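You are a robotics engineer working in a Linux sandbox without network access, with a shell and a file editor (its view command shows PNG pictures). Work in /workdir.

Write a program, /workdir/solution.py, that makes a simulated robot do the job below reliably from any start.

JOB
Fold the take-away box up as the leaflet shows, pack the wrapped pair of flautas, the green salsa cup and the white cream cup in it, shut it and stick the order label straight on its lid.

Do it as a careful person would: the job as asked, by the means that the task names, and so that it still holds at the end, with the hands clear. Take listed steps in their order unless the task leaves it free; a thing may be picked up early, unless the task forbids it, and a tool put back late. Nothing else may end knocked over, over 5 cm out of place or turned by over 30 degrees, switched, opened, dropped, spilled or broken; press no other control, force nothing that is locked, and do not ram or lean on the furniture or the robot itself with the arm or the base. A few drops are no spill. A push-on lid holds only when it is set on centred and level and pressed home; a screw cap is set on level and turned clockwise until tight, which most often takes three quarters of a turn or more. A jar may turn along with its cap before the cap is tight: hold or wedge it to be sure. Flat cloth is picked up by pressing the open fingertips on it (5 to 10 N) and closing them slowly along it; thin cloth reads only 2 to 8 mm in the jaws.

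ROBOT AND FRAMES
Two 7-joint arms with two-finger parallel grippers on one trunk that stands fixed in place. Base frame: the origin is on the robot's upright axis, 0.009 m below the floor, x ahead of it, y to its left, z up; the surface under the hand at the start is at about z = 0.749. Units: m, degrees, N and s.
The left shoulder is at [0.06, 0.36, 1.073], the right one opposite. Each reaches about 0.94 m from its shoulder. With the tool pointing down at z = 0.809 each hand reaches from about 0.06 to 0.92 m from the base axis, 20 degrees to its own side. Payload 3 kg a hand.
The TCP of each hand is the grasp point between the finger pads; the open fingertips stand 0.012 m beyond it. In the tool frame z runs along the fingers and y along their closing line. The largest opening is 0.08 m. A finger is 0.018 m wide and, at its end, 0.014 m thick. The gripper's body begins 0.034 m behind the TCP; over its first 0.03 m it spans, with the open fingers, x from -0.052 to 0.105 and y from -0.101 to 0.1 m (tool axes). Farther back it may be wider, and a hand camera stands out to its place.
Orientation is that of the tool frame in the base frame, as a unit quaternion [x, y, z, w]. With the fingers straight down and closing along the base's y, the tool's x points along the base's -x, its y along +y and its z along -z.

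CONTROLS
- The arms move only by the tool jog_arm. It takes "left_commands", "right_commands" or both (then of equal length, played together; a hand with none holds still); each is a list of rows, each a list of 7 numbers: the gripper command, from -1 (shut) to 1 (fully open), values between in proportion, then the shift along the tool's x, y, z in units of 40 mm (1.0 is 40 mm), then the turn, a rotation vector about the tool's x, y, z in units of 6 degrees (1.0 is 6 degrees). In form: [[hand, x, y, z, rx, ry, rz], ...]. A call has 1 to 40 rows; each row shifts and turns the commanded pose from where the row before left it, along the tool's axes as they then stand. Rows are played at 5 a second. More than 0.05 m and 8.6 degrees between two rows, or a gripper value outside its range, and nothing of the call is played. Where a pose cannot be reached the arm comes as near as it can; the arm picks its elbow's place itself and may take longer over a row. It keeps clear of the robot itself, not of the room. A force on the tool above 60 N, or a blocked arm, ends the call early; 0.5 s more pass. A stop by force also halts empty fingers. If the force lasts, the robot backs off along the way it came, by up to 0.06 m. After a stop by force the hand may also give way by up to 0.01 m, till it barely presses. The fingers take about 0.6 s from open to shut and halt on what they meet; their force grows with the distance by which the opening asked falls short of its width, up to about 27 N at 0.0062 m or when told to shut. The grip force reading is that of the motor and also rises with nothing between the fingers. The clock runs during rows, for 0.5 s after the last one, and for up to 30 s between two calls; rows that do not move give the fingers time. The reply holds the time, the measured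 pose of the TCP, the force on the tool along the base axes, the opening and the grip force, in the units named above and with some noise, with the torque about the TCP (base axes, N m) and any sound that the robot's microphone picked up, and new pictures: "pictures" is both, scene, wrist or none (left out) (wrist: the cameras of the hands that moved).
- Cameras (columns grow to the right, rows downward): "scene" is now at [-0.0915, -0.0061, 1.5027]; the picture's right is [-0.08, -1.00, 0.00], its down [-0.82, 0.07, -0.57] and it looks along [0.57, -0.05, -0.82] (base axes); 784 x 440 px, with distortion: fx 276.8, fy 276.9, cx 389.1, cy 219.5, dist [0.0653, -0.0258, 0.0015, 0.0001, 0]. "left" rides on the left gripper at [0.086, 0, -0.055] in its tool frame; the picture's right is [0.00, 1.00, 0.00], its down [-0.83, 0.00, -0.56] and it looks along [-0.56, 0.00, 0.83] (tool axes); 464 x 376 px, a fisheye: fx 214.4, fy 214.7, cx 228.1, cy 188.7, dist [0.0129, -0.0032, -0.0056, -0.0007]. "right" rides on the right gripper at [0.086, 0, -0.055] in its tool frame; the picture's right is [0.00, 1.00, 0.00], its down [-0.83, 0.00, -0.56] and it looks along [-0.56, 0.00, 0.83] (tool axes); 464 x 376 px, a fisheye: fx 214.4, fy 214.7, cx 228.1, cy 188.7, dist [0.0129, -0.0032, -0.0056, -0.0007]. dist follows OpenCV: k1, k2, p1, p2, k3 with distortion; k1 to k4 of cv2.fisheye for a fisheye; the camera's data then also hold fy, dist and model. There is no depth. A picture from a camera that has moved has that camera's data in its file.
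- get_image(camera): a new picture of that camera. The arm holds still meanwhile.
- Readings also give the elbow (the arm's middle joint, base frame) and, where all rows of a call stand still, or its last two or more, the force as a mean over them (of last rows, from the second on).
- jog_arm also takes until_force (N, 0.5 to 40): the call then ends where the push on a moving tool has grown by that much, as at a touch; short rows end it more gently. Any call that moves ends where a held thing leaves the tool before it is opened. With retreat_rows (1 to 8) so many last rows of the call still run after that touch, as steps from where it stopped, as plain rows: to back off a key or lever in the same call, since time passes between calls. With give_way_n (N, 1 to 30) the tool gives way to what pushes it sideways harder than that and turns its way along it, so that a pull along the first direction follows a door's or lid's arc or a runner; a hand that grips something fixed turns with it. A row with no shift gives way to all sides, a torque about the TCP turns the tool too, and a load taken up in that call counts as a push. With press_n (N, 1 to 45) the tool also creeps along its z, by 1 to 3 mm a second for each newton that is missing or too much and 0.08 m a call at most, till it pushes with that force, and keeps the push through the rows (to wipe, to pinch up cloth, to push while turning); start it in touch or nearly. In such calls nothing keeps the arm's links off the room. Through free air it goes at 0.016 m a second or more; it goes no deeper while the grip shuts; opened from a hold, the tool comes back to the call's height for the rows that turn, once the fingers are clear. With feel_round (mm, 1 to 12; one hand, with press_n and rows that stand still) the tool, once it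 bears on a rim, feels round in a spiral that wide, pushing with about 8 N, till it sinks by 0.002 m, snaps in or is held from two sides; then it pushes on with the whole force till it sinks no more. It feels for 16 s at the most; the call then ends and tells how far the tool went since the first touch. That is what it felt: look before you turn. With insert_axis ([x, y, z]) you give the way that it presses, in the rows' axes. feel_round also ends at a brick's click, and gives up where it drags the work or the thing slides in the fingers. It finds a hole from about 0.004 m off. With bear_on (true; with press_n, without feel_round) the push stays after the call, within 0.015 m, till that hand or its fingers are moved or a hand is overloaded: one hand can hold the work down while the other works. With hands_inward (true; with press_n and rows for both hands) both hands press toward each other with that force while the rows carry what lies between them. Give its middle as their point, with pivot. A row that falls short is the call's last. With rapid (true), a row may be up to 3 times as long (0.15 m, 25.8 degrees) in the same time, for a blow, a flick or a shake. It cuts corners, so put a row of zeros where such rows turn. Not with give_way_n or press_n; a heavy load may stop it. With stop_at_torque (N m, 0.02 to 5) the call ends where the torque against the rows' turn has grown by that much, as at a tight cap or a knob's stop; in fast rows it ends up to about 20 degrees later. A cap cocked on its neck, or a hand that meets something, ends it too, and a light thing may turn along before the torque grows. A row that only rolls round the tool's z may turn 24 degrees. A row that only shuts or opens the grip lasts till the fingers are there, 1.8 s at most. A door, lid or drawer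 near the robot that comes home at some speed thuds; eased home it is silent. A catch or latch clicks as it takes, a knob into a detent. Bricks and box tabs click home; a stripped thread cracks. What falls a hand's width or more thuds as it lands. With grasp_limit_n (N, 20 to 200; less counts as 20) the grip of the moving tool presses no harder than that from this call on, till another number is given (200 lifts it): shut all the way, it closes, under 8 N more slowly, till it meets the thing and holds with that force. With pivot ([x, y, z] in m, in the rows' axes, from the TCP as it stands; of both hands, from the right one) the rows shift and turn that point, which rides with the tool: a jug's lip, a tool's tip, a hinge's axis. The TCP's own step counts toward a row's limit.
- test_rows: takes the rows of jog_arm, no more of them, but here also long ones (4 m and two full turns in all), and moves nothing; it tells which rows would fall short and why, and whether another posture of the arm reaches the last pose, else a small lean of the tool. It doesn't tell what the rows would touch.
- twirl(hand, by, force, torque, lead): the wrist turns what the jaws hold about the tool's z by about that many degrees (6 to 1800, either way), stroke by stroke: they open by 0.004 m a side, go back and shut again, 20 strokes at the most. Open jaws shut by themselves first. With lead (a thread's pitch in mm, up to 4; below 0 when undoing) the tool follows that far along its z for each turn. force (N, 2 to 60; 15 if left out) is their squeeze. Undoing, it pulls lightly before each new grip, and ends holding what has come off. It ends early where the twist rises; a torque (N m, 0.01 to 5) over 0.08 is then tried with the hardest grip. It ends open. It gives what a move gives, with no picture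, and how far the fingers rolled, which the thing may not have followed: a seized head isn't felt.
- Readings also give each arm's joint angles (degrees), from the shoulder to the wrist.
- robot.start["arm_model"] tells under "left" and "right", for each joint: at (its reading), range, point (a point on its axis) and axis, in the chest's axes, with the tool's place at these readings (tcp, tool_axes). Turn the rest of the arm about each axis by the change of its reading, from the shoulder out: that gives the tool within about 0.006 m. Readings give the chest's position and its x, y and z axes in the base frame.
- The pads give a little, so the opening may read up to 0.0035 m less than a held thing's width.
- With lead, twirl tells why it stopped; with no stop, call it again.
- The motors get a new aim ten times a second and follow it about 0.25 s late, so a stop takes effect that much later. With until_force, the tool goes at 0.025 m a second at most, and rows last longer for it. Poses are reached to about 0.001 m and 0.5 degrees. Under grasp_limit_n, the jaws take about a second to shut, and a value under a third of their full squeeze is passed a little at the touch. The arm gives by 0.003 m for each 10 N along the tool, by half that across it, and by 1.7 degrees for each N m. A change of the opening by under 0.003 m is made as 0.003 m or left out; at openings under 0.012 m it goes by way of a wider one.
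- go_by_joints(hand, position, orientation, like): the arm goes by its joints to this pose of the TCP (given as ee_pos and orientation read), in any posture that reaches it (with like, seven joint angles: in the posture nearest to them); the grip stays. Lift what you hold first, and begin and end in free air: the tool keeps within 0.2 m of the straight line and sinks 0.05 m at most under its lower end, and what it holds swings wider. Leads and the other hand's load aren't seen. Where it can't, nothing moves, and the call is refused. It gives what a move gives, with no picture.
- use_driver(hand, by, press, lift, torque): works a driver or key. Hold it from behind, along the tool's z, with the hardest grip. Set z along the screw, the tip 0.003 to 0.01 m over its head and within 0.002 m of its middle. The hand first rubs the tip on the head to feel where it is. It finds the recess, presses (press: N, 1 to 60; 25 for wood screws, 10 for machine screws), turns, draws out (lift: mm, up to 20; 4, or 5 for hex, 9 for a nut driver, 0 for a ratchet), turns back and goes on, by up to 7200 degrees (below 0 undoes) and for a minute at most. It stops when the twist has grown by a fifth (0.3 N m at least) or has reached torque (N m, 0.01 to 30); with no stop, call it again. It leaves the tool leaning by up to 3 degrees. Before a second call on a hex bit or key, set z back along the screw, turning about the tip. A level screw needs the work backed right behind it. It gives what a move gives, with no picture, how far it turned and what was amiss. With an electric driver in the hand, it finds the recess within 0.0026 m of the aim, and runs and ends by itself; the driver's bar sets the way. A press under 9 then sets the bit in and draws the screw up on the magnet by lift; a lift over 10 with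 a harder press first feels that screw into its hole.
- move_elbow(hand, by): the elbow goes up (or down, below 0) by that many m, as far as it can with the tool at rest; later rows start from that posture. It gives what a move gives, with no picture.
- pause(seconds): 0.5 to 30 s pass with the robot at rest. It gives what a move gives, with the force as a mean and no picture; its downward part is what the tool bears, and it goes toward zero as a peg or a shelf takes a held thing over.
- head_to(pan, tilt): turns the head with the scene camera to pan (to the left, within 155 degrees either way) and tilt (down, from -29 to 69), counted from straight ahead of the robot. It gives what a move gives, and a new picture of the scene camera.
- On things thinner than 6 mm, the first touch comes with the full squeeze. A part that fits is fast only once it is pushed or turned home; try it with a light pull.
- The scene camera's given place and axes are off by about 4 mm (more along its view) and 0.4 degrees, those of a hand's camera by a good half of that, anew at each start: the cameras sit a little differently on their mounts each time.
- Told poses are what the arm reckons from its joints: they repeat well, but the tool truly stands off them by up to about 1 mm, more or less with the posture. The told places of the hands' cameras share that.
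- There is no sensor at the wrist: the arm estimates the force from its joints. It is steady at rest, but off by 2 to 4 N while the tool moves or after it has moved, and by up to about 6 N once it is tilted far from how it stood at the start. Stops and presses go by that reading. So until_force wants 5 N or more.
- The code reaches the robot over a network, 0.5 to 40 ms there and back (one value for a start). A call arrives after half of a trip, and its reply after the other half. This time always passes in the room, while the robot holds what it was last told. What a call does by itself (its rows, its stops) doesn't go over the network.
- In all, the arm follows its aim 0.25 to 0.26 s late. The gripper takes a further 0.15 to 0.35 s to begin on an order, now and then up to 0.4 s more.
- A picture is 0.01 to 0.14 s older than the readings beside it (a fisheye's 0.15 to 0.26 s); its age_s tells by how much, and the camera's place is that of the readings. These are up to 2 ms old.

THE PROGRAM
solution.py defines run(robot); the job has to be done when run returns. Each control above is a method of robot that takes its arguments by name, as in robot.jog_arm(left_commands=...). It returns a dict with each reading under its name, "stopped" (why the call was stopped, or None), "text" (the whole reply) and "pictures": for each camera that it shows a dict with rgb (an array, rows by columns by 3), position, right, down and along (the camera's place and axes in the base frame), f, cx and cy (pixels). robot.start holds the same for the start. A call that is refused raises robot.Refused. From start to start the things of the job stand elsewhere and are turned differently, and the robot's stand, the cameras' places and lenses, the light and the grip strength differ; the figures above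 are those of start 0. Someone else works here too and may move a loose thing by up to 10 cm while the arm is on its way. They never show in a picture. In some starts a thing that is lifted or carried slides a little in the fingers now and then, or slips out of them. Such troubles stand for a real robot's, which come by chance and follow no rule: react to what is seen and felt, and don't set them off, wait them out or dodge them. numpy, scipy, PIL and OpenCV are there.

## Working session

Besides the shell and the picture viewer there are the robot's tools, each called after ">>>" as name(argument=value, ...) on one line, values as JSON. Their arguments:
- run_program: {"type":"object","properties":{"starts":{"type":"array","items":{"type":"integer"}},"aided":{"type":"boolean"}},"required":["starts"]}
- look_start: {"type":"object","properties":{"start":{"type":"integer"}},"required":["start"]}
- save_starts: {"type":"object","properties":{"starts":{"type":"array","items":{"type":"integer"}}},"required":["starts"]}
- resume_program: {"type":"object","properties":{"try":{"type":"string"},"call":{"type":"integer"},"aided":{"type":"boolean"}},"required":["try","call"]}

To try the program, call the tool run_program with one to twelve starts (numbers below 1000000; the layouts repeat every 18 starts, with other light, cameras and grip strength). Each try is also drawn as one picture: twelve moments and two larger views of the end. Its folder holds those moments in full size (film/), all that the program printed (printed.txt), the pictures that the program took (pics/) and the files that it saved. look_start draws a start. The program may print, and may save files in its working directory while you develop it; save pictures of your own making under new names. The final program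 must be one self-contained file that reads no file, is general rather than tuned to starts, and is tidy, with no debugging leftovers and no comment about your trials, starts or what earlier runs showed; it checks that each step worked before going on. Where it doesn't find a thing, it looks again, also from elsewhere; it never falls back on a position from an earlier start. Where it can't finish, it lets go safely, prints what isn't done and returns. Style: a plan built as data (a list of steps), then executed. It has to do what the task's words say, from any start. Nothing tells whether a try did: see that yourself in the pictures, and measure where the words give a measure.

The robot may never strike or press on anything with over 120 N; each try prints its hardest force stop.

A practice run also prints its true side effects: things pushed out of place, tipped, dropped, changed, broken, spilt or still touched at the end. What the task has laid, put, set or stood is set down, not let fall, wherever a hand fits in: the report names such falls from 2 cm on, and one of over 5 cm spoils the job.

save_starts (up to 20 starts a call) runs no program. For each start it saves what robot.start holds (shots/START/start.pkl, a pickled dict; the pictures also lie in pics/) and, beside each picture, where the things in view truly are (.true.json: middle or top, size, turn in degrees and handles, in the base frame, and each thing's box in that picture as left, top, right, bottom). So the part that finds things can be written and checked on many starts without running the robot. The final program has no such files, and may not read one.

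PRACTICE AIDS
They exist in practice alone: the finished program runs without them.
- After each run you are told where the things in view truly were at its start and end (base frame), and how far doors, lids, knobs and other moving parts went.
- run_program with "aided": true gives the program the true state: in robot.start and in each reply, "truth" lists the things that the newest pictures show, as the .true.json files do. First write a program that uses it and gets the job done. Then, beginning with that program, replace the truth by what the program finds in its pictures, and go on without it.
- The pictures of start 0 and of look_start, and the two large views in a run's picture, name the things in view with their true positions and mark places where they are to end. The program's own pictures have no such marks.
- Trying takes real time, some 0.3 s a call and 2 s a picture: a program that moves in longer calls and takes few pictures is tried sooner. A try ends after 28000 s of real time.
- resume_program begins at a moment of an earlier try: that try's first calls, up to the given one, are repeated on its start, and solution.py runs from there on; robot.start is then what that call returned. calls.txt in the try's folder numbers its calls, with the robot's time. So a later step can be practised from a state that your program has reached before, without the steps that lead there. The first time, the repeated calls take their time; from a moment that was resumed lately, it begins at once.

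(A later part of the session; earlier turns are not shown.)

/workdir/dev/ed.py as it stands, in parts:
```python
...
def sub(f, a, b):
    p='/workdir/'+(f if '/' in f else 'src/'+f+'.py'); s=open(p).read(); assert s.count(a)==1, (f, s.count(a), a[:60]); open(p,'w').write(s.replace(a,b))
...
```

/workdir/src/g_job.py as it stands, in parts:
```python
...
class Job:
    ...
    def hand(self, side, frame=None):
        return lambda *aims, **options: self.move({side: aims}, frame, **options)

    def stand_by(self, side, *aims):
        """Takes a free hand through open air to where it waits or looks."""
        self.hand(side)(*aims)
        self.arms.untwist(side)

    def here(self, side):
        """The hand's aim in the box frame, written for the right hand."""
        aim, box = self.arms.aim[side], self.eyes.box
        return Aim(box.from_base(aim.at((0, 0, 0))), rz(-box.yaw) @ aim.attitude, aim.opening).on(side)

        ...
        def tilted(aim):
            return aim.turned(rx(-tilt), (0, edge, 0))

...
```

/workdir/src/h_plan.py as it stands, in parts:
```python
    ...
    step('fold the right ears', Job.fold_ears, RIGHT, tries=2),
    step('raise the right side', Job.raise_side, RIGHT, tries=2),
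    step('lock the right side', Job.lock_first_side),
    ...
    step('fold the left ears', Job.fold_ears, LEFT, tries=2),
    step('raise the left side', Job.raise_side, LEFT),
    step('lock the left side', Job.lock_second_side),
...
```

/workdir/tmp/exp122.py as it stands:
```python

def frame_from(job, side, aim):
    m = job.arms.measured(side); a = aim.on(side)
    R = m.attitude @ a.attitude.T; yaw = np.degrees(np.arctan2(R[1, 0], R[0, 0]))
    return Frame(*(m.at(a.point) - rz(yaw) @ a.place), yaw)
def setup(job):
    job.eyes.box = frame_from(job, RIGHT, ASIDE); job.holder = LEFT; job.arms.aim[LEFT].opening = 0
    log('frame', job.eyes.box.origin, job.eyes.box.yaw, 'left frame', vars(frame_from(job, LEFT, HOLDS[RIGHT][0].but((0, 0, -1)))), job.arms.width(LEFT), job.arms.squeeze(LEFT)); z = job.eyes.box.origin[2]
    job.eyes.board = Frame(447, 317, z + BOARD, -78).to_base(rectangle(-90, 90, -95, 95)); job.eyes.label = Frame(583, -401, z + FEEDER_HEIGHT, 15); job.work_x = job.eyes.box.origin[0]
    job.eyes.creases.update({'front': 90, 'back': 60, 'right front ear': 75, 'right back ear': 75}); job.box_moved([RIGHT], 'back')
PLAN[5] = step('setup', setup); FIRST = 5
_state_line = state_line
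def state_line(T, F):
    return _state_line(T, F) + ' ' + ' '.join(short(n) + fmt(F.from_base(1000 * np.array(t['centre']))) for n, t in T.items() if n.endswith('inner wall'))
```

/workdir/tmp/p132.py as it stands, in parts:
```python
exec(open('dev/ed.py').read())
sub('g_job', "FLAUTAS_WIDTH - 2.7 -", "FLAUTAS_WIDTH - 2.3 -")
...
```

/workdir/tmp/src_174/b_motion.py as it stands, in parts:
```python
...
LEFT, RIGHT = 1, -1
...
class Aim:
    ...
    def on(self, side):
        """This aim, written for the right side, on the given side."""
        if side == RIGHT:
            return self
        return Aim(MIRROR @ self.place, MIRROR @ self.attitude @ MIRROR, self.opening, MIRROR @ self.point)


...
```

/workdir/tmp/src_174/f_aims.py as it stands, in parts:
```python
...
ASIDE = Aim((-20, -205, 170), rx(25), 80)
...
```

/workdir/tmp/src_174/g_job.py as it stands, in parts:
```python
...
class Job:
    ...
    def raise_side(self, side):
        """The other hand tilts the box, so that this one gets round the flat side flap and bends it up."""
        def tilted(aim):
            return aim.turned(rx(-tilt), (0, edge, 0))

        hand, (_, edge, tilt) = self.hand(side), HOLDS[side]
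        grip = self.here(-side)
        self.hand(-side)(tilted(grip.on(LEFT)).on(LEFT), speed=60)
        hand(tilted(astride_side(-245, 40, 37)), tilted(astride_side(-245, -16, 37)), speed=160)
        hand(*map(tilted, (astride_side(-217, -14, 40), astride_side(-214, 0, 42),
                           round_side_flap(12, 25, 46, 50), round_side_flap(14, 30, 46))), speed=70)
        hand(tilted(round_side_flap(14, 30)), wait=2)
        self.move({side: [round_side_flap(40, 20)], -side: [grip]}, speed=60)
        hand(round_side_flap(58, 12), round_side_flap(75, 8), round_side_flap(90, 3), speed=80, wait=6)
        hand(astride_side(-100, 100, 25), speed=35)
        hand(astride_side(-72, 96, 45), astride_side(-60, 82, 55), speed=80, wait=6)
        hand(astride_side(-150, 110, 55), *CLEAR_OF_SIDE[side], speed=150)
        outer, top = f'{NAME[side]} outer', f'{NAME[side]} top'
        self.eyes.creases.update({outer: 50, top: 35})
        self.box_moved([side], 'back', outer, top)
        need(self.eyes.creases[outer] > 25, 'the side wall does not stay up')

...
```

```bash
cd /workdir && tail -n +5 runs/177_start122/log.txt | cut -c1-190; cat src/*.py > solution.py; sed -n '/def clamp/,/# ---- the food/p' src/g_job.py
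```

```text
== 6 raise the right side @2
 t124 L[-61 88 67] w2.7  :: box[-3 14 18] y-0 t14 BW=65 FW=76 RFE=76 LIW[-0 213 20] RIW[-3 -185 18]
 t124 R[-20 -205 170] w80.1  :: box[-3 14 18] y-0 t14 BW=65 FW=76 RFE=76 LIW[-0 213 20] RIW[-3 -185 18]
 t125 R[-9 -225 130] w80.1 L[-61 88 81] w2.7  :: box[-4 14 25] y-0 t21 FW=69 RFE=76 RIW[-5 -185 25] LIW[-1 213 27]
 t128 R[-9 -203 12] d[0 -3 0] w80.1  :: box[-4 17 24] y-0 t21 FW=69 RBE=71 RFE=76 RIW[-5 -183 24] LIW[-2 216 27]
 t130 R[-9 -206 74] d[-0 3 -1] w45.7 L[-61 88 67] w2.7  :: box[-2 14 18] y-0 t14 FW=76 RBE=71 RFE=76 RIW=7 ROW=18 RWT=8 RIW[7 -176 56] LIW[-0 213 20]
 t133 R[-5 -168 125] d[-0 3 -1] w45.6  :: box[-2 14 17] y-0 t14 FW=76 RBE=71 RFE=76 ROW=2 RIW[-2 -185 21] LIW[1 213 20]
 t134 R[-5 -168 125] d[-0 2 -0] w7.1  :: box[-2 14 17] y-0 t14 FW=76 RBE=71 RFE=76 ROW=2 RIW[-1 -185 21] LIW[1 213 20]
 t136 R[-5 -165 71] d[-1 3 -0] w7.1 L[-61 77 36] w2.9 F[-2 0 6]  :: box[1 1 3] y-0 t1 BW=66 RBE=71 RFE=75 ROW=5 RIW[-0 -198 10]
 t139 R[-5 -98 99] d[-1 2 -0] w7.1  :: box[1 1 3] y-0 t0 BW=64 RBE=71 RFE=75 ROW=5 LIW[1 200 7]
 t140 R[-9 -100 100] d[-1 3 -0] w46.1  :: box[1 1 3] y-0 t0 BW=64 RBE=71 RFE=75 ROW=5 LIW[1 200 7]
 t143 R[-9 -60 82] d[-1 3 0] w46.1  :: box[1 1 3] y-0 t0 BW=65 RBE=71 RFE=75 ROW=5 
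 t147 R[0 -215 130] d[-0 3 -1] w80.1  :: box[1 1 3] y-0 t0 BW=67 RBE=71 RIW[1 -198 10] LIW[1 200 6]
   look 1 right box[1 1 3] y-0 t0 BW=67 RBE=71 RIW[1 -198 10] LIW[1 200 6]
   box [452 -17 0] moved 4 err [ 0.5 -3.2 -0.7] BW 69/67 ROW 3/nan RWT -2/-0
TROUBLE the side wall does not stay up
   look 2 left right box[1 1 3] y-0 t0 BW=67 RBE=71 RIW[1 -198 10] LIW[1 200 6]
 t152 R[495 -264 902] w80.1  :: box[1 1 3] y-0 t0 BW=65 RFE=75 LIW[1 200 6] RIW[1 -198 10]
 t153 L[-61 88 67] w2.7  :: box[0 6 38] y-0 t13 BW=65 FW=81 LIW=4 LOW=2 LWT=4 ROW=5 RIW[1 -188 83] LIW[2 202 11]
 t156 R[-20 -205 170] w80.1  :: box[0 6 38] y-0 t13 FW=81 LIW=4 LOW=2 LWT=4 RFE=75 ROW=5 RIW[-0 -188 82] LIW[3 203 10]
 t157 R[-9 -225 130] w80.1 L[-61 88 81] w2.7  :: box[-2 4 45] y-0 t18 FW=74 LIW=4 LOW=2 LWT=4 RBE=71 RFE=75 ROW=5 RIW[-0 -190 89] LIW[1 201 17]
 t160 R[-9 -203 12] w80.1  :: box[-2 5 44] y-0 t18 FW=74 LIW=3 LOW=2 LWT=4 RBE=71 RFE=75 RIW=-4 ROW=-9 RWT=-5 RIW[-7 -192 58] LIW[2 202 17]
 t162 R[-9 -206 74] w46.1 L[-61 88 67] w2.7  :: box[0 6 38] y-0 t13 FW=81 LIW=4 LOW=2 LWT=4 RBE=71 RFE=75 ROW=3 RIW[-1 -189 79] LIW[4 203 11]
 t165 R[-5 -168 125] w46.2  :: box[0 6 37] y-0 t13 FW=81 LIW=4 LOW=2 LWT=4 RBE=71 RFE=75 RIW=8 ROW=28 RWT=9 RIW[8 -162 123] LIW[2 203 11]
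 t166 R[-5 -168 125] w8.3  :: box[0 6 38] y-0 t13 FW=81 LIW=4 LOW=2 LWT=4 RBE=71 RFE=75 RIW=6 ROW=28 RWT=7 RIW[7 -164 124] LIW[3 203 11]
 t168 R[-5 -165 71] w8.5 L[-61 77 36] w2.9  :: box[3 3 3] y1 t0 BW=65 RBE=71 RFE=85 RIW=6 ROW=43 RWT=6 RIW[4 -164 75]
 t171 R[-5 -98 99] w8.3  :: box[2 2 3] y-0 t0 BW=64 RBE=88 RIW=5 ROW=87 RWT=6 RIW[3 -96 103]
 t172 R[-9 -100 100] w46.4  :: box[1 1 2] y-0 t0 BW=65 RBE=88 RIW=3 ROW=88 RWT=4 RIW[1 -98 103]
 t175 R[-9 -60 82] d[2 -3 3] w46.2 F[-3 -3 6]  :: box[3 5 2] y1 t0 BW=65 RBE=98 RFE=94 RIW=30 RWT=44 RIW[4 -58 78]
 t179 R[0 -215 130] w80.1  :: box[1 1 2] y-0 t0 BW=66 RBE=72 RIW=13 RWT=22 RIW[-0 -147 86] LIW[2 200 4]
   look 3 right box[1 1 2] y-0 t0 BW=66 RBE=72 RIW=13 RWT=22 RIW[-0 -147 85] LIW[2 200 4]
   box [451 -18 0] moved 4 err [ 0.1 -3.9 -0.6] BW 69/66 ROW 47/nan RWT 31/22
END box[1 1 2] y-0 t0 BW=65 RBE=72 RFE=94 RIW=13 RWT=22 LIW[2 200 4] RIW[-0 -147 85]
    def clamp(self, side):
        hand, grip = self.hand(side), round_side_wall(28)
        self.see_box(NAME, 'lid')
        hand(grip.but((0, -70, 100)), grip.but((0, 0, 60)))
        need(not self.box_moved(NAME), 'the box has been moved')
        hand(grip, speed=60)
        hand(grip.but(opening=0), wait=3)
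        self.holds(side, 7, 12, 'the side wall')
        self.holder = side

    def unclamp(self, side):
        hand, free = self.hand(side), self.here(side).but(opening=26)
        self.holder = None
        hand(free, wait=3)
        need(self.arms.width(side) > 20, f'the {NAME[side]} hand does not open')
        hand(free.but((-3, 0, 60)), speed=120)
        self.stand_by(side, ASIDE)

    def fold_wing(self, side):
        hand = self.hand(side)
        hand(at_wing(40, -190, 140), at_wing(88, -160), speed=200)
        hand(at_wing(86, -127), speed=80)
        hand(*[at_wing(*spot) for spot in ((55, -123), (40, -109), (27, -90), (18, -75), (23, -61), (26, -57))],
             speed=50, wait=32)
        hand(at_wing(15, -80), at_wing(15, -150, 115), speed=100)
        self.stand_by(side, ASIDE)
        self.eyes.creases[f'{NAME[side]} wing'] = 82
        self.see_box([side], 'lid', f'{NAME[side]} wing')
        need(self.eyes.creases[f'{NAME[side]} wing'] > 65, 'the wing does not stay in')

    def fold_tuck(self):
        """Bends the tuck flap while it swings the lid back, out of the way of the packing hand."""
        hand, lid = self.hand(LEFT), self.eyes.creases['lid'] - 1
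        hand(round_tuck(lid, 0, 50).but((0, -160, 50)), round_tuck(lid, 0, 50).but(back=50))
        hand(round_tuck(lid, 0, 50), speed=80)
        self.pinch(LEFT, round_tuck(lid, 0), 'the tuck flap')
        hand(*[round_tuck(*pose) for pose in ((-15, 15), (-30, 35), (-45, 55), (-60, 75), (-75, 95), (-90, 112), (-102, 125))],
             speed=70, wait=14)
        hand(round_tuck(-88, 108), round_tuck(-74, 90), round_tuck(-60, 72), speed=80)
        hand(round_tuck(-60, 72, 30), wait=3)
        hand(round_tuck(-60, 72, 30).but(back=50), speed=100)
        self.stand_by(LEFT, BESIDE_LID)
        self.eyes.creases.update(lid=-59, tuck=70)
        self.see_box([LEFT], 'lid', 'tuck')
        need(self.eyes.creases['lid'] < -45 and self.eyes.creases['tuck'] > 45, 'the lid does not stay back')

    def raise_lid(self):
        hand, start = self.hand(LEFT), self.eyes.creases['lid'] - 10
        hand(upright(60, -200, 230, 60, 20), behind_lid(start).but((12, 0, 120)))
        hand(behind_lid(start).but((12, 0, 0)), speed=100)
        hand(*map(behind_lid, np.linspace(start, 0, 6)), speed=80, wait=10)
        hand(behind_lid(-15), behind_lid(-30), behind_lid(-45), behind_lid(-45).but((0, 0, 80)), speed=120)
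        self.stand_by(LEFT, BESIDE_LID)
        self.eyes.creases['lid'] = -24
        self.see_box([LEFT], 'lid', 'tuck')
        need(self.eyes.creases['lid'] > -40, 'the lid does not stay up')

    def lower_lid(self):
        """Sets the fingers astride the lid's front crease and leads the wings in. A held wall would catch them."""
        hand, lid, tuck = self.hand(LEFT), self.eyes.creases['lid'], self.eyes.creases['tuck']
        above = on_tuck(lid, tuck, 51, 62, 13.5).but((14, 0, 16))
        hand(above.but((0, 0, 30)))
        hand(above, on_tuck(lid + 3, 90, 51, 62, 13.5), on_tuck(lid + 8, 112, 51, 62, 13.5), speed=60)
        hand(on_tuck(-8, 114, 39, 55), astride_lid_crease(-3, 112, 24, 39), speed=40, ease=True, wait=2)
        hand(astride_lid_crease(-3, 112, 34), speed=40, ease=True)
        self.unclamp(RIGHT)
        jammed = hand(*[astride_lid_crease(*pose) for pose in LOWERING], speed=25, ease=True, until_force=40)
        need(not jammed, 'the wings do not go in')
        self.eyes.creases.update({'lid': 42, 'tuck': 106, 'back': 90, 'left wing': 88, 'right wing': 88})
        self.astride = True

    def hold_down(self):
        """The right hand presses on the top of the side wall, out of the lid's way."""
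        hand = self.hand(RIGHT)
        self.stand_by(RIGHT, ASIDE)
        self.see_box([RIGHT], 'lid', 'tuck')
        hand(on_wall_top(130, 70), on_wall_top(80))
        need(hand(on_wall_top(58), speed=15, until_force=8), 'the right hand misses the wall')
        hand(self.here(RIGHT).but((0, 0, -2.5)), wait=1)
        self.holder, self.bearing = RIGHT, self.arms.measured(RIGHT).but((0, -1, -5))

    def see_lid(self):
        """Tells the angles of the lid and the tuck flap."""
        here = self.here(LEFT)
        self.stand_by(LEFT, here.but((0, 0, BESIDE_LID.place[2] - here.place[2])), BESIDE_LID)
        self.eyes.find_lid(self.eyes.look('left', 'right'))
        return self.eyes.creases['lid'], self.eyes.creases['tuck']

    def tuck_in(self, lid):
        """The hand, astride the lid's front crease, keeps the tuck flap bent till it is inside the front wall."""
        hand = self.hand(LEFT)
        way = [astride_lid_crease(*pose) for pose in LOWERING + BENDING if pose[0] >= min(lid, 50)]
        need(not hand(*way, speed=25, ease=True, wait=1, until_force=30), 'the lid does not go down')
        jammed = hand(*[astride_lid_crease(*pose) for pose in TUCKING], speed=25, ease=True, until_force=20)
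        need(not jammed and self.arms.force(LEFT)[2] < 19, 'the tuck flap does not go in')
        hand(astride_lid_crease(74, 109, 66, 26), on_lid(76, 66, -3, 80), speed=25, ease=True)

    def shut_lid(self):
        hand, astride, self.astride = self.hand(LEFT), self.astride, False
        lid, tuck = LOWERING[-1][:2] if astride else self.see_lid()
        self.arms.move({RIGHT: [self.bearing]}, wait=1)
        if astride:
            self.tuck_in(lid)
        elif lid < 60:
            start = astride_lid_crease(lid, tuck, 30)
            hand(start.but(back=70), start.but(back=20), speed=150)
            hand(start, astride_lid_crease(lid + 4, 100, 50), speed=35, ease=True)
            self.tuck_in(lid + 9)
        else:
            hand(*[on_lid(lid, 66, -3, 80).but((0, 0, up)) for up in (70, 15)], speed=150)
        jammed = hand(*[on_lid(lid, 65, lean, 80) for lid, lean in ((81, 4), (85, 14), (91, 24))],
                      speed=25, wait=2, until_force=30)
        hand(on_lid(91, 65, 24, 80).but((0, 0, 40)), speed=40)
        need(not jammed, 'the lid does not go down')
        need(self.see_lid()[0] > 80, 'the lid springs open')
        self.eyes.creases.update({'lid': 90, 'tuck': 90, 'left wing': 90, 'right wing': 90})
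        self.holder = None
        self.stand_by(RIGHT, on_wall_top(90, 6), on_wall_top(130, 70), ASIDE)

    def check_lid(self):
        """Presses the lid home again if it stands open."""
        hand = self.hand(LEFT)
        for _ in range(3):
            self.stand_by(LEFT, OVER_LID)
            self.see_box(NAME, 'lid')
            if self.eyes.creases['lid'] > 87:
                return
            hand(upright(-30, -70, 130, 0, 90))
            hand(upright(-30, -70, 63, 0, 90), speed=25, wait=3, until_force=25)
            hand(upright(-30, -70, 130, 0, 90), speed=40)
        need(self.eyes.creases['lid'] > 80, 'the lid does not stay shut')

    # ---- the food
```

```bash
cd /workdir && cp tmp/src_174/g_job.py src/g_job.py && python - <<'EOF'
exec(open('dev/ed.py').read())
sub('h_plan',"Job.raise_side, RIGHT, tries=2)","Job.raise_side, RIGHT, tries=3)")
sub('h_plan',"Job.raise_side, LEFT)","Job.raise_side, LEFT, tries=3)")
sub('g_job',"""        grip = self.here(-side)
        self.hand(-side)(tilted(grip.on(LEFT)).on(LEFT), speed=60)
""","""        grip = self.here(-side)
        self.stand_by(side, ASIDE)
        self.hand(-side)(tilted(grip.on(LEFT)).on(LEFT), speed=60)
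""")
EOF
diff -r tmp/src_174 src | grep '^[<>]' | cut -c1-140; python dev/build.py last=8 trust= exp=tmp/exp122.py
```

```text
<         def fit_from(frame, bent=1.0):
<             return Fit(views, shape, [*frame.origin[:2], frame.yaw, *[bent * self.creases.get(name, 0) for name in loose]],
<                        [10, 10, 4] + [12] * len(loose), 'green')
>         def fit_from(frame, bent=1.0, sprung=()):
>             angles = [self.creases.get(name, 0) * (bent if name in sprung else 1) for name in loose]
>             return Fit(views, shape, [*frame.origin[:2], frame.yaw, *angles], [10, 10, 4] + [12] * len(loose), 'green')
<             sprung_back = max((fit_from(old, bent) for bent in (0.75, 0.5, 0.25)), key=lambda f: f.share)
>             sprung_back = max((fit_from(old, bent, sprung) for bent in (0.75, 0.5, 0.25, 0) for sprung in (loose, loose[1:])),
>                               key=lambda f: f.share)
>         self.stand_by(side, ASIDE)
<     step('raise the right side', Job.raise_side, RIGHT),
>     step('raise the right side', Job.raise_side, RIGHT, tries=3),
<     step('raise the left side', Job.raise_side, LEFT),
>     step('raise the left side', Job.raise_side, LEFT, tries=3),
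```

>>> resume_program(try="174_start122", call=79, aided=true)

```text
start 122: the program ran to its end; ended at 214 s after 55 calls; force stops 0; side effects: order box right side is still touched; order box right inner is still touched; picture: runs/178_start122/film.png
truly, at the start (base frame, m): take-away box middle [0.506, -0.002, 0.741], turned -96.0 degrees; wrapped pair of flautas middle [0.502, 0.328, 0.76], turned -78.0 degrees; take-away box inside top [0.509, -0.003, 0.743], turned -96.0 degrees; green salsa cup middle [0.4, 0.346, 0.76], turned -78.0 degrees; white cream cup middle [0.415, 0.272, 0.76], turned -78.0 degrees; order label middle [0.583, -0.401, 0.815], turned -75.0 degrees; take-away box right back ear middle [0.583, -0.134, 0.741], turned to 0.0 degrees (shut 90.0, open 0.0); take-away box right outer wall middle [0.491, -0.131, 0.741], turned to 0.0 degrees (shut 90.0, open 0.0); pink prep board middle [0.447, 0.317, 0.743], turned -78.0 degrees; take-away box right wall top middle [0.487, -0.166, 0.741], turned to 0.0 degrees (shut 90.0, open 0.0); take-away box right inner wall middle [0.483, -0.2, 0.741], turned to 0.0 degrees (shut 90.0, open 0.0); take-away box back wall middle [0.598, -0.013, 0.741], turned to -0.0 degrees (shut 90.0, open 0.0); take-away box left inner wall middle [0.528, 0.196, 0.741], turned to 0.0 degrees (shut 90.0, open 0.0); take-away box right lid wing middle [0.677, -0.133, 0.741], turned to 0.0 degrees (shut 90.0, open 0.0); take-away box right front ear middle [0.401, -0.113, 0.741], turned to -0.0 degrees (shut 90.0, open 0.0); take-away box left wall top middle [0.524, 0.162, 0.741], turned to 0.0 degrees (shut 90.0, open 0.0)
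truly, at the end (base frame, m): take-away box middle [0.449, -0.072, 0.741], turned -90.0 degrees; wrapped pair of flautas middle [0.502, 0.328, 0.76], turned -78.0 degrees; take-away box inside top [0.453, -0.072, 0.743], turned -90.0 degrees; green salsa cup middle [0.4, 0.346, 0.76], turned -78.0 degrees; white cream cup middle [0.415, 0.272, 0.76], turned -78.0 degrees; order label middle [0.583, -0.401, 0.815], turned -75.0 degrees; take-away box right front ear middle [0.414, -0.167, 0.772], turned to 89.5 degrees (shut 90.0, open 0.0); take-away box right inner wall middle [0.449, -0.164, 0.774], turned to 93.6 degrees (shut 90.0, open 0.0); take-away box right outer wall middle [0.449, -0.17, 0.773], turned to 89.6 degrees (shut 90.0, open 0.0); take-away box right wall top middle [0.449, -0.167, 0.804], turned to 86.9 degrees (shut 90.0, open 0.0); take-away box right back ear middle [0.484, -0.167, 0.772], turned to 89.5 degrees (shut 90.0, open 0.0); take-away box front wall middle [0.388, -0.071, 0.772], turned to 89.7 degrees (shut 90.0, open 0.0); take-away box right lid wing middle [0.515, -0.183, 0.865], turned to 0.1 degrees (shut 90.0, open 0.0); take-away box back wall middle [0.512, -0.072, 0.773], turned to 87.7 degrees (shut 90.0, open 0.0); take-away box left front ear middle [0.389, 0.051, 0.771], turned to 0.0 degrees (shut 90.0, open 0.0); take-away box left inner wall middle [0.451, 0.127, 0.743], turned to 1.2 degrees (shut 90.0, open 0.0)
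truly, parts that move: take-away box right back ear turns from 90 (shut) to 0 (open) degrees: 0 at the start, 0 to 98 on the way, 89.5 at the end; take-away box right outer wall turns from 90 (shut) to 0 (open) degrees: 0 at the start, -0.2 to 90.7 on the way, 89.6 at the end; take-away box right wall top turns from 90 (shut) to 0 (open) degrees: 0 at the start, -0.2 to 97.4 on the way, 86.9 at the end; take-away box right inner wall turns from 90 (shut) to 0 (open) degrees: 0 at the start, -0.1 to 116.5 on the way, 93.6 at the end; take-away box back wall turns from 90 (shut) to 0 (open) degrees: -0 at the start, -0 to 88.4 on the way, 87.7 at the end; take-away box left inner wall turns from 90 (shut) to 0 (open) degrees: 0 at the start, 0 to 3.8 on the way, 1.2 at the end; take-away box right lid wing turns from 90 (shut) to 0 (open) degrees: 0 at the start, 0 to 0.1 on the way, 0.1 at the end; take-away box right front ear turns from 90 (shut) to 0 (open) degrees: -0 at the start, -0 to 97.2 on the way, 89.5 at the end
Trying to raise the right side: the side wall does not stay up
```

```bash
cd /workdir && grep -E "==|box|TROUBLE|click|GAVE" runs/178_start122/log.txt | cut -c1-150; cat src/*.py > solution.py
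```

```text
== 5 setup @0
   look 0 right box[0 3 2] y-0 t0 BW=68 RFE=76 LIW[2 202 2] RIW[-0 -196 3]
   box [451 -15 1] moved 2 err [ 1.4 -3.4  0.2] BW 67/68
== 6 raise the right side @2
   look 1 right box[1 1 3] y-0 t0 BW=67 RBE=71 LIW[1 200 7] RIW[-0 -199 3]
   box [452 -18 0] moved 5 err [ 0.7 -4.3 -0.9] BW 69/67 ROW -1/nan RWT -2/0
TROUBLE the side wall does not stay up
   look 2 left right box[1 1 3] y-0 t0 BW=67 RBE=71 LIW[1 200 7] RIW[-0 -199 3]
   look 3 right box[1 -0 3] y-0 t0 BW=67 RBE=72 RIW=16 RWT=21 RIW[1 -147 86] LIW[1 199 6]
   box [452 -18 0] moved 5 err [ 0.5 -3.2 -0.7] BW 69/67 ROW 47/nan RWT 33/21
== 7 lock the right side @30
 t196 R[-9 -95 12] d[3 -0 10] w10.2 g13 F[-4 -5 26] heard: click, click 
== 8 change hands @48
END box[1 56 3] y1 t0 BW=68 RBE=72 RFE=76 RIW=16 RWT=21 LIW[-3 255 6] RIW[4 -91 86]
```

```bash
cd /workdir && cat src/*.py > solution.py && python -m py_compile solution.py && rm -rf tmp/src_179 && cp -r src tmp/src_179 && grep -c "" solution.py && grep -n "truth\|dev only\|open(" solution.py
```

```text
1743
```

>>> run_program(starts=[131,132,133,134,135,136,137,138,139,140,141,142])

```text
start 131: the program ran to its end; ended at 757 s after 517 calls; force stops 0; side effects: none; picture: runs/179_start131/film.png
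truly, at the start (base frame, m): take-away box middle [0.393, -0.104, 0.746], turned -121.0 degrees; wrapped pair of flautas middle [0.416, 0.273, 0.766], turned 8.0 degrees; take-away box inside top [0.396, -0.106, 0.748], turned -121.0 degrees; green salsa cup middle [0.389, 0.175, 0.766], turned 8.0 degrees; white cream cup middle [0.469, 0.186, 0.766], turned 8.0 degrees; order label middle [0.417, -0.53, 0.82], turned -77.0 degrees; take-away box lid middle [0.551, -0.199, 0.746], turned to -0.0 degrees (shut 90.0, open 0.0); take-away box tuck flap middle [0.626, -0.244, 0.746], turned to -0.0 degrees (shut 90.0, open 0.0); take-away box right lid wing middle [0.495, -0.294, 0.746], turned to 0.0 degrees (shut 90.0, open 0.0); take-away box back wall middle [0.473, -0.152, 0.746], turned to -0.0 degrees (shut 90.0, open 0.0); take-away box left lid wing middle [0.608, -0.105, 0.746], turned to 0.0 degrees (shut 90.0, open 0.0); take-away box right back ear middle [0.408, -0.256, 0.746], turned to 0.0 degrees (shut 90.0, open 0.0); take-away box left inner wall middle [0.495, 0.067, 0.746], turned to 0.0 degrees (shut 90.0, open 0.0); take-away box left back ear middle [0.534, -0.046, 0.746], turned to 0.0 degrees (shut 90.0, open 0.0); take-away box left wall top middle [0.477, 0.037, 0.746], turned to 0.0 degrees (shut 90.0, open 0.0); pink prep board middle [0.423, 0.22, 0.749], turned 8.0 degrees
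truly, at the end (base frame, m): order label middle [0.461, -0.057, 0.809], turned -90.0 degrees; take-away box right wall top middle [0.461, -0.117, 0.81], turned to 84.7 degrees (shut 90.0, open 0.0); take-away box lid middle [0.46, -0.022, 0.807], turned to 91.5 degrees (shut 90.0, open 0.0); take-away box left wall top middle [0.458, 0.073, 0.809], turned to 89.4 degrees (shut 90.0, open 0.0); take-away box back wall middle [0.52, -0.021, 0.778], turned to 90.7 degrees (shut 90.0, open 0.0); take-away box right outer wall middle [0.461, -0.12, 0.778], turned to 89.6 degrees (shut 90.0, open 0.0); take-away box right lid wing middle [0.461, -0.109, 0.784], turned to 89.1 degrees (shut 90.0, open 0.0); take-away box right inner wall middle [0.461, -0.113, 0.779], turned to 94.6 degrees (shut 90.0, open 0.0); take-away box left inner wall middle [0.458, 0.07, 0.778], turned to 89.9 degrees (shut 90.0, open 0.0); take-away box left outer wall middle [0.458, 0.077, 0.778], turned to 89.6 degrees (shut 90.0, open 0.0); take-away box tuck flap middle [0.4, -0.023, 0.777], turned to 88.1 degrees (shut 90.0, open 0.0); take-away box front wall middle [0.397, -0.023, 0.778], turned to 89.4 degrees (shut 90.0, open 0.0); pink prep board middle [0.424, 0.218, 0.749], turned 9.0 degrees; label feeder middle [0.443, -0.524, 0.782], turned -77.0 degrees; box leaflet middle [0.874, -0.152, 0.877], turned -81.0 degrees; striped tortilla cloth middle [0.602, 0.394, 0.763], its own corners [[0.71, 0.364, 0.749], [0.654, 0.441, 0.752], [0.556, 0.364, 0.752], [0.64, 0.392, 0.767]], 19% lying open
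truly, parts that move: take-away box lid turns from 90 (shut) to 0 (open) degrees: -0 at the start, -100.1 to 91.5 on the way, 91.5 at the end; take-away box tuck flap turns from 90 (shut) to 0 (open) degrees: -0 at the start, -0 to 124.2 on the way, 88.1 at the end; take-away box right lid wing turns from 90 (shut) to 0 (open) degrees: 0 at the start, -0.1 to 146.4 on the way, 89.1 at the end; take-away box back wall turns from 90 (shut) to 0 (open) degrees: -0 at the start, -0 to 135.1 on the way, 90.7 at the end; take-away box left lid wing turns from 90 (shut) to 0 (open) degrees: 0 at the start, -4.2 to 146.4 on the way, 89.1 at the end; take-away box right back ear turns from 90 (shut) to 0 (open) degrees: 0 at the start, 0 to 131.1 on the way, 89.6 at the end; take-away box left inner wall turns from 90 (shut) to 0 (open) degrees: 0 at the start, 0 to 111.6 on the way, 89.9 at the end; take-away box left back ear turns from 90 (shut) to 0 (open) degrees: 0 at the start, -0.1 to 136.7 on the way, 89.5 at the end
The box is folded, packed, shut and labelled.

start 132: the program ran to its end; ended at 761 s after 514 calls; force stops 0; side effects: none; picture: runs/179_start132/film.png
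truly, at the start (base frame, m): take-away box middle [0.438, -0.119, 0.732], turned -45.0 degrees; wrapped pair of flautas middle [0.424, 0.421, 0.753], turned -25.0 degrees; take-away box inside top [0.44, -0.116, 0.734], turned -45.0 degrees; green salsa cup middle [0.351, 0.355, 0.752], turned -25.0 degrees; white cream cup middle [0.421, 0.323, 0.752], turned -25.0 degrees; order label middle [0.381, -0.426, 0.806], turned -105.0 degrees; pink prep board middle [0.402, 0.374, 0.735], turned -25.0 degrees; take-away box right back ear middle [0.589, -0.139, 0.732], turned to 0.0 degrees (shut 90.0, open 0.0); take-away box left lid wing middle [0.489, 0.091, 0.732], turned to 0.0 degrees (shut 90.0, open 0.0); take-away box back wall middle [0.503, -0.052, 0.732], turned to -0.0 degrees (shut 90.0, open 0.0); take-away box right outer wall middle [0.53, -0.21, 0.732], turned to 0.0 degrees (shut 90.0, open 0.0); take-away box right lid wing middle [0.646, -0.064, 0.732], turned to 0.0 degrees (shut 90.0, open 0.0); take-away box right wall top middle [0.555, -0.234, 0.732], turned to 0.0 degrees (shut 90.0, open 0.0); take-away box lid middle [0.567, 0.013, 0.732], turned to 0.0 degrees (shut 90.0, open 0.0); take-away box right inner wall middle [0.58, -0.258, 0.732], turned to 0.0 degrees (shut 90.0, open 0.0); striped tortilla cloth middle [0.652, 0.457, 0.749], its own corners [[0.755, 0.413, 0.735], [0.709, 0.497, 0.738], [0.602, 0.433, 0.739], [0.689, 0.45, 0.753]], 19% lying open
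truly, at the end (base frame, m): order label middle [0.443, 0.031, 0.795], turned -89.0 degrees; take-away box right wall top middle [0.443, -0.028, 0.796], turned to 82.2 degrees (shut 90.0, open 0.0); take-away box lid middle [0.441, 0.067, 0.793], turned to 91.5 degrees (shut 90.0, open 0.0); take-away box left wall top middle [0.437, 0.163, 0.796], turned to 89.6 degrees (shut 90.0, open 0.0); take-away box back wall middle [0.501, 0.069, 0.764], turned to 90.7 degrees (shut 90.0, open 0.0); take-away box right outer wall middle [0.443, -0.031, 0.764], turned to 89.6 degrees (shut 90.0, open 0.0); take-away box right lid wing middle [0.443, -0.02, 0.77], turned to 89.1 degrees (shut 90.0, open 0.0); take-away box right inner wall middle [0.442, -0.024, 0.765], turned to 97.1 degrees (shut 90.0, open 0.0); take-away box left inner wall middle [0.437, 0.159, 0.765], turned to 89.8 degrees (shut 90.0, open 0.0); take-away box left outer wall middle [0.437, 0.166, 0.764], turned to 89.6 degrees (shut 90.0, open 0.0); take-away box tuck flap middle [0.381, 0.066, 0.763], turned to 88.1 degrees (shut 90.0, open 0.0); take-away box front wall middle [0.378, 0.066, 0.764], turned to 89.4 degrees (shut 90.0, open 0.0); label feeder middle [0.406, -0.433, 0.768], turned -105.0 degrees; pink prep board middle [0.402, 0.374, 0.735], turned -25.0 degrees; box leaflet middle [0.855, -0.06, 0.864], turned -82.0 degrees; striped tortilla cloth middle [0.652, 0.457, 0.749], its own corners [[0.755, 0.413, 0.735], [0.709, 0.497, 0.738], [0.602, 0.433, 0.739], [0.689, 0.45, 0.753]], 19% lying open
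truly, parts that move: take-away box right back ear turns from 90 (shut) to 0 (open) degrees: 0 at the start, 0 to 130.4 on the way, 89.6 at the end; take-away box left lid wing turns from 90 (shut) to 0 (open) degrees: 0 at the start, -3.7 to 147.5 on the way, 89.1 at the end; take-away box back wall turns from 90 (shut) to 0 (open) degrees: -0 at the start, -0 to 135.4 on the way, 90.7 at the end; take-away box right outer wall turns from 90 (shut) to 0 (open) degrees: 0 at the start, -0.1 to 90.9 on the way, 89.6 at the end; take-away box right lid wing turns from 90 (shut) to 0 (open) degrees: 0 at the start, -0.4 to 146.1 on the way, 89.1 at the end; take-away box right wall top turns from 90 (shut) to 0 (open) degrees: 0 at the start, 0 to 99.3 on the way, 82.2 at the end; take-away box lid turns from 90 (shut) to 0 (open) degrees: 0 at the start, -100.7 to 91.5 on the way, 91.5 at the end; take-away box right inner wall turns from 90 (shut) to 0 (open) degrees: 0 at the start, 0 to 110.7 on the way, 97.1 at the end
The box is folded, packed, shut and labelled.

start 133: the program ran to its end; ended at 771 s after 510 calls; force stops 0; side effects: none; picture: runs/179_start133/film.png
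truly, at the start (base frame, m): take-away box middle [0.571, -0.103, 0.742], turned -148.0 degrees; wrapped pair of flautas middle [0.519, 0.273, 0.761], turned 2.0 degrees; take-away box inside top [0.573, -0.106, 0.743], turned -148.0 degrees; green salsa cup middle [0.48, 0.174, 0.761], turned 2.0 degrees; white cream cup middle [0.565, 0.177, 0.761], turned 2.0 degrees; order label middle [0.439, -0.562, 0.815], turned -115.0 degrees; pink prep board middle [0.521, 0.217, 0.744], turned 2.0 degrees; take-away box right back ear middle [0.515, -0.245, 0.742], turned to 0.0 degrees (shut 90.0, open 0.0); take-away box right outer wall middle [0.46, -0.171, 0.742], turned to 0.0 degrees (shut 90.0, open 0.0); take-away box right wall top middle [0.431, -0.189, 0.742], turned to 0.0 degrees (shut 90.0, open 0.0); take-away box right inner wall middle [0.401, -0.207, 0.742], turned to 0.0 degrees (shut 90.0, open 0.0); take-away box right lid wing middle [0.574, -0.318, 0.742], turned to 0.0 degrees (shut 90.0, open 0.0); take-away box back wall middle [0.62, -0.182, 0.742], turned to -0.0 degrees (shut 90.0, open 0.0); take-away box right front ear middle [0.419, -0.089, 0.742], turned to -0.0 degrees (shut 90.0, open 0.0); take-away box lid middle [0.668, -0.26, 0.742], turned to 0.0 degrees (shut 90.0, open 0.0); striped tortilla cloth middle [0.804, 0.313, 0.758], its own corners [[0.905, 0.265, 0.744], [0.863, 0.35, 0.747], [0.753, 0.291, 0.748], [0.841, 0.305, 0.763]], 19% lying open
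truly, at the end (base frame, m): order label middle [0.483, -0.057, 0.804], turned -91.0 degrees; take-away box right wall top middle [0.48, -0.117, 0.805], turned to 83.1 degrees (shut 90.0, open 0.0); take-away box lid middle [0.483, -0.022, 0.802], turned to 91.5 degrees (shut 90.0, open 0.0); take-away box left wall top middle [0.483, 0.073, 0.805], turned to 85.1 degrees (shut 90.0, open 0.0); take-away box back wall middle [0.543, -0.023, 0.773], turned to 90.7 degrees (shut 90.0, open 0.0); take-away box right outer wall middle [0.48, -0.121, 0.773], turned to 89.6 degrees (shut 90.0, open 0.0); take-away box right lid wing middle [0.481, -0.11, 0.779], turned to 89.1 degrees (shut 90.0, open 0.0); take-away box right inner wall middle [0.481, -0.114, 0.774], turned to 96.2 degrees (shut 90.0, open 0.0); take-away box left inner wall middle [0.483, 0.069, 0.774], turned to 94.2 degrees (shut 90.0, open 0.0); take-away box left outer wall middle [0.483, 0.076, 0.773], turned to 89.6 degrees (shut 90.0, open 0.0); take-away box tuck flap middle [0.423, -0.021, 0.772], turned to 88.1 degrees (shut 90.0, open 0.0); take-away box front wall middle [0.42, -0.021, 0.773], turned to 89.4 degrees (shut 90.0, open 0.0); pink prep board middle [0.521, 0.217, 0.744], turned 2.0 degrees; label feeder middle [0.462, -0.573, 0.778], turned -115.0 degrees; striped tortilla cloth middle [0.804, 0.313, 0.758], its own corners [[0.905, 0.265, 0.744], [0.863, 0.35, 0.747], [0.753, 0.291, 0.748], [0.841, 0.305, 0.763]], 19% lying open
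truly, parts that move: take-away box right back ear turns from 90 (shut) to 0 (open) degrees: 0 at the start, 0 to 133.8 on the way, 89.6 at the end; take-away box right outer wall turns from 90 (shut) to 0 (open) degrees: 0 at the start, 0 to 90.6 on the way, 89.6 at the end; take-away box right wall top turns from 90 (shut) to 0 (open) degrees: 0 at the start, 0 to 99.3 on the way, 83.1 at the end; take-away box right inner wall turns from 90 (shut) to 0 (open) degrees: 0 at the start, 0 to 117.7 on the way, 96.2 at the end; take-away box right lid wing turns from 90 (shut) to 0 (open) degrees: 0 at the start, 0 to 145.4 on the way, 89.1 at the end; take-away box back wall turns from 90 (shut) to 0 (open) degrees: -0 at the start, -0 to 135.3 on the way, 90.7 at the end; take-away box right front ear turns from 90 (shut) to 0 (open) degrees: -0 at the start, -0 to 141.5 on the way, 89.5 at the end; take-away box lid turns from 90 (shut) to 0 (open) degrees: 0 at the start, -100.5 to 91.5 on the way, 91.5 at the end
The box is folded, packed, shut and labelled.

start 134: the program ran to its end; ended at 754 s after 511 calls; force stops 0; side effects: none; picture: runs/179_start134/film.png
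truly, at the start (base frame, m): take-away box middle [0.448, -0.156, 0.75], turned -39.0 degrees; wrapped pair of flautas middle [0.579, 0.287, 0.77], turned -91.0 degrees; take-away box inside top [0.45, -0.153, 0.752], turned -39.0 degrees; green salsa cup middle [0.479, 0.327, 0.769], turned -91.0 degrees; white cream cup middle [0.479, 0.25, 0.769], turned -91.0 degrees; order label middle [0.404, -0.467, 0.824], turned -87.0 degrees; pink prep board middle [0.521, 0.288, 0.753], turned -91.0 degrees; take-away box tuck flap middle [0.618, 0.056, 0.75], turned to -0.0 degrees (shut 90.0, open 0.0); take-away box left lid wing middle [0.477, 0.057, 0.75], turned to 0.0 degrees (shut 90.0, open 0.0); striped tortilla cloth middle [0.722, 0.422, 0.767], its own corners [[0.824, 0.377, 0.753], [0.78, 0.461, 0.756], [0.671, 0.399, 0.757], [0.759, 0.415, 0.771]], 19% lying open; take-away box right outer wall middle [0.55, -0.238, 0.75], turned to 0.0 degrees (shut 90.0, open 0.0); take-away box right wall top middle [0.577, -0.259, 0.75], turned to 0.0 degrees (shut 90.0, open 0.0); take-away box right back ear middle [0.601, -0.161, 0.75], turned to 0.0 degrees (shut 90.0, open 0.0); take-away box lid middle [0.563, -0.012, 0.75], turned to 0.0 degrees (shut 90.0, open 0.0); take-away box right front ear middle [0.486, -0.304, 0.75], turned to -0.0 degrees (shut 90.0, open 0.0); take-away box back wall middle [0.506, -0.084, 0.75], turned to -0.0 degrees (shut 90.0, open 0.0)
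truly, at the end (base frame, m): order label middle [0.449, -0.01, 0.813], turned -91.0 degrees; take-away box right wall top middle [0.449, -0.07, 0.814], turned to 89.2 degrees (shut 90.0, open 0.0); take-away box lid middle [0.45, 0.026, 0.811], turned to 91.5 degrees (shut 90.0, open 0.0); take-away box left wall top middle [0.449, 0.121, 0.813], turned to 91.6 degrees (shut 90.0, open 0.0); take-away box back wall middle [0.51, 0.026, 0.782], turned to 90.7 degrees (shut 90.0, open 0.0); take-away box right outer wall middle [0.449, -0.073, 0.782], turned to 89.6 degrees (shut 90.0, open 0.0); take-away box right lid wing middle [0.45, -0.062, 0.788], turned to 89.1 degrees (shut 90.0, open 0.0); take-away box right inner wall middle [0.449, -0.066, 0.783], turned to 90.1 degrees (shut 90.0, open 0.0); take-away box left inner wall middle [0.449, 0.117, 0.782], turned to 87.8 degrees (shut 90.0, open 0.0); take-away box left outer wall middle [0.449, 0.124, 0.782], turned to 89.6 degrees (shut 90.0, open 0.0); take-away box tuck flap middle [0.39, 0.026, 0.781], turned to 88.1 degrees (shut 90.0, open 0.0); take-away box front wall middle [0.387, 0.026, 0.782], turned to 89.4 degrees (shut 90.0, open 0.0); pink prep board middle [0.521, 0.288, 0.753], turned -91.0 degrees; label feeder middle [0.43, -0.466, 0.786], turned -87.0 degrees; box leaflet middle [0.877, -0.166, 0.882], turned -100.0 degrees
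truly, parts that move: take-away box tuck flap turns from 90 (shut) to 0 (open) degrees: -0 at the start, -0 to 124.4 on the way, 88.1 at the end; take-away box left lid wing turns from 90 (shut) to 0 (open) degrees: 0 at the start, -4.3 to 146.5 on the way, 89.1 at the end; take-away box right outer wall turns from 90 (shut) to 0 (open) degrees: 0 at the start, 0 to 90.9 on the way, 89.6 at the end; take-away box right wall top turns from 90 (shut) to 0 (open) degrees: 0 at the start, 0 to 98.8 on the way, 89.2 at the end; take-away box right back ear turns from 90 (shut) to 0 (open) degrees: 0 at the start, 0 to 131.4 on the way, 89.5 at the end; take-away box lid turns from 90 (shut) to 0 (open) degrees: 0 at the start, -99.9 to 91.5 on the way, 91.5 at the end; take-away box right front ear turns from 90 (shut) to 0 (open) degrees: -0 at the start, -0 to 140.8 on the way, 89.5 at the end; take-away box back wall turns from 90 (shut) to 0 (open) degrees: -0 at the start, -0 to 132.1 on the way, 90.7 at the end
The box is folded, packed, shut and labelled.

start 135: the program ran to its end; ended at 756 s after 504 calls; force stops 0; side effects: none; picture: runs/179_start135/film.png
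truly, at the start (base frame, m): take-away box middle [0.531, 0.013, 0.749], turned -56.0 degrees; wrapped pair of flautas middle [0.447, 0.337, 0.768], turned 107.0 degrees; take-away box inside top [0.534, 0.015, 0.75], turned -56.0 degrees; green salsa cup middle [0.552, 0.327, 0.767], turned 107.0 degrees; white cream cup middle [0.53, 0.402, 0.767], turned 107.0 degrees; order label middle [0.5, -0.428, 0.822], turned -59.0 degrees; pink prep board middle [0.501, 0.353, 0.751], turned 107.0 degrees; take-away box left inner wall middle [0.421, 0.179, 0.749], turned to 0.0 degrees (shut 90.0, open 0.0); take-away box left back ear middle [0.54, 0.166, 0.749], turned to 0.0 degrees (shut 90.0, open 0.0); take-away box left wall top middle [0.44, 0.151, 0.749], turned to 0.0 degrees (shut 90.0, open 0.0); take-away box left lid wing middle [0.624, 0.208, 0.749], turned to 0.0 degrees (shut 90.0, open 0.0); take-away box right inner wall middle [0.641, -0.153, 0.749], turned to 0.0 degrees (shut 90.0, open 0.0); take-away box left outer wall middle [0.459, 0.122, 0.749], turned to 0.0 degrees (shut 90.0, open 0.0); take-away box right wall top middle [0.622, -0.124, 0.749], turned to 0.0 degrees (shut 90.0, open 0.0); take-away box right outer wall middle [0.603, -0.095, 0.749], turned to 0.0 degrees (shut 90.0, open 0.0); take-away box right front ear middle [0.522, -0.139, 0.749], turned to -0.0 degrees (shut 90.0, open 0.0)
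truly, at the end (base frame, m): order label middle [0.465, 0.01, 0.811], turned -89.0 degrees; take-away box right wall top middle [0.464, -0.053, 0.812], turned to 85.8 degrees (shut 90.0, open 0.0); take-away box lid middle [0.464, 0.042, 0.809], turned to 91.5 degrees (shut 90.0, open 0.0); take-away box left wall top middle [0.461, 0.138, 0.812], turned to 87.9 degrees (shut 90.0, open 0.0); take-away box back wall middle [0.524, 0.043, 0.78], turned to 90.8 degrees (shut 90.0, open 0.0); take-away box right outer wall middle [0.464, -0.056, 0.781], turned to 89.6 degrees (shut 90.0, open 0.0); take-away box right lid wing middle [0.465, -0.045, 0.786], turned to 89.1 degrees (shut 90.0, open 0.0); take-away box right inner wall middle [0.464, -0.049, 0.781], turned to 93.5 degrees (shut 90.0, open 0.0); take-away box left inner wall middle [0.461, 0.134, 0.781], turned to 91.5 degrees (shut 90.0, open 0.0); take-away box left outer wall middle [0.461, 0.141, 0.781], turned to 89.6 degrees (shut 90.0, open 0.0); take-away box tuck flap middle [0.404, 0.042, 0.779], turned to 88.1 degrees (shut 90.0, open 0.0); take-away box front wall middle [0.401, 0.041, 0.78], turned to 89.4 degrees (shut 90.0, open 0.0); label feeder middle [0.523, -0.415, 0.785], turned -59.0 degrees; pink prep board middle [0.502, 0.354, 0.751], turned 107.0 degrees; box leaflet middle [0.896, -0.093, 0.88], turned -101.0 degrees
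truly, parts that move: take-away box left inner wall turns from 90 (shut) to 0 (open) degrees: 0 at the start, 0 to 109.9 on the way, 91.5 at the end; take-away box left back ear turns from 90 (shut) to 0 (open) degrees: 0 at the start, -0.1 to 135.8 on the way, 89.5 at the end; take-away box left wall top turns from 90 (shut) to 0 (open) degrees: 0 at the start, 0 to 99.3 on the way, 87.9 at the end; take-away box left lid wing turns from 90 (shut) to 0 (open) degrees: 0 at the start, -4.3 to 146.8 on the way, 89.1 at the end; take-away box right inner wall turns from 90 (shut) to 0 (open) degrees: 0 at the start, 0 to 117.5 on the way, 93.5 at the end; take-away box left outer wall turns from 90 (shut) to 0 (open) degrees: 0 at the start, -0.5 to 90.4 on the way, 89.6 at the end; take-away box right wall top turns from 90 (shut) to 0 (open) degrees: 0 at the start, 0 to 97.1 on the way, 85.8 at the end; take-away box right outer wall turns from 90 (shut) to 0 (open) degrees: 0 at the start, 0 to 90.8 on the way, 89.6 at the end
The box is folded, packed, shut and labelled.

start 136: the program ran to its end; ended at 779 s after 516 calls; force stops 0; side effects: none; picture: runs/179_start136/film.png
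truly, at the start (base frame, m): take-away box middle [0.503, -0.11, 0.74], turned -121.0 degrees; wrapped pair of flautas middle [0.575, 0.247, 0.759], turned -94.0 degrees; take-away box inside top [0.506, -0.112, 0.742], turned -121.0 degrees; green salsa cup middle [0.479, 0.291, 0.758], turned -94.0 degrees; white cream cup middle [0.474, 0.216, 0.758], turned -94.0 degrees; order label middle [0.492, -0.474, 0.814], turned -126.0 degrees; pink prep board middle [0.518, 0.251, 0.743], turned -94.0 degrees; take-away box right outer wall middle [0.435, -0.22, 0.74], turned to 0.0 degrees (shut 90.0, open 0.0); take-away box right back ear middle [0.518, -0.262, 0.74], turned to 0.0 degrees (shut 90.0, open 0.0); take-away box right wall top middle [0.417, -0.25, 0.74], turned to 0.0 degrees (shut 90.0, open 0.0); take-away box right inner wall middle [0.399, -0.28, 0.74], turned to 0.0 degrees (shut 90.0, open 0.0); take-away box back wall middle [0.583, -0.158, 0.74], turned to -0.0 degrees (shut 90.0, open 0.0); take-away box right front ear middle [0.361, -0.166, 0.74], turned to -0.0 degrees (shut 90.0, open 0.0); take-away box right lid wing middle [0.604, -0.3, 0.74], turned to 0.0 degrees (shut 90.0, open 0.0); take-away box left inner wall middle [0.607, 0.06, 0.74], turned to 0.0 degrees (shut 90.0, open 0.0); take-away box front wall middle [0.424, -0.061, 0.74], turned to 0.0 degrees (shut 90.0, open 0.0)
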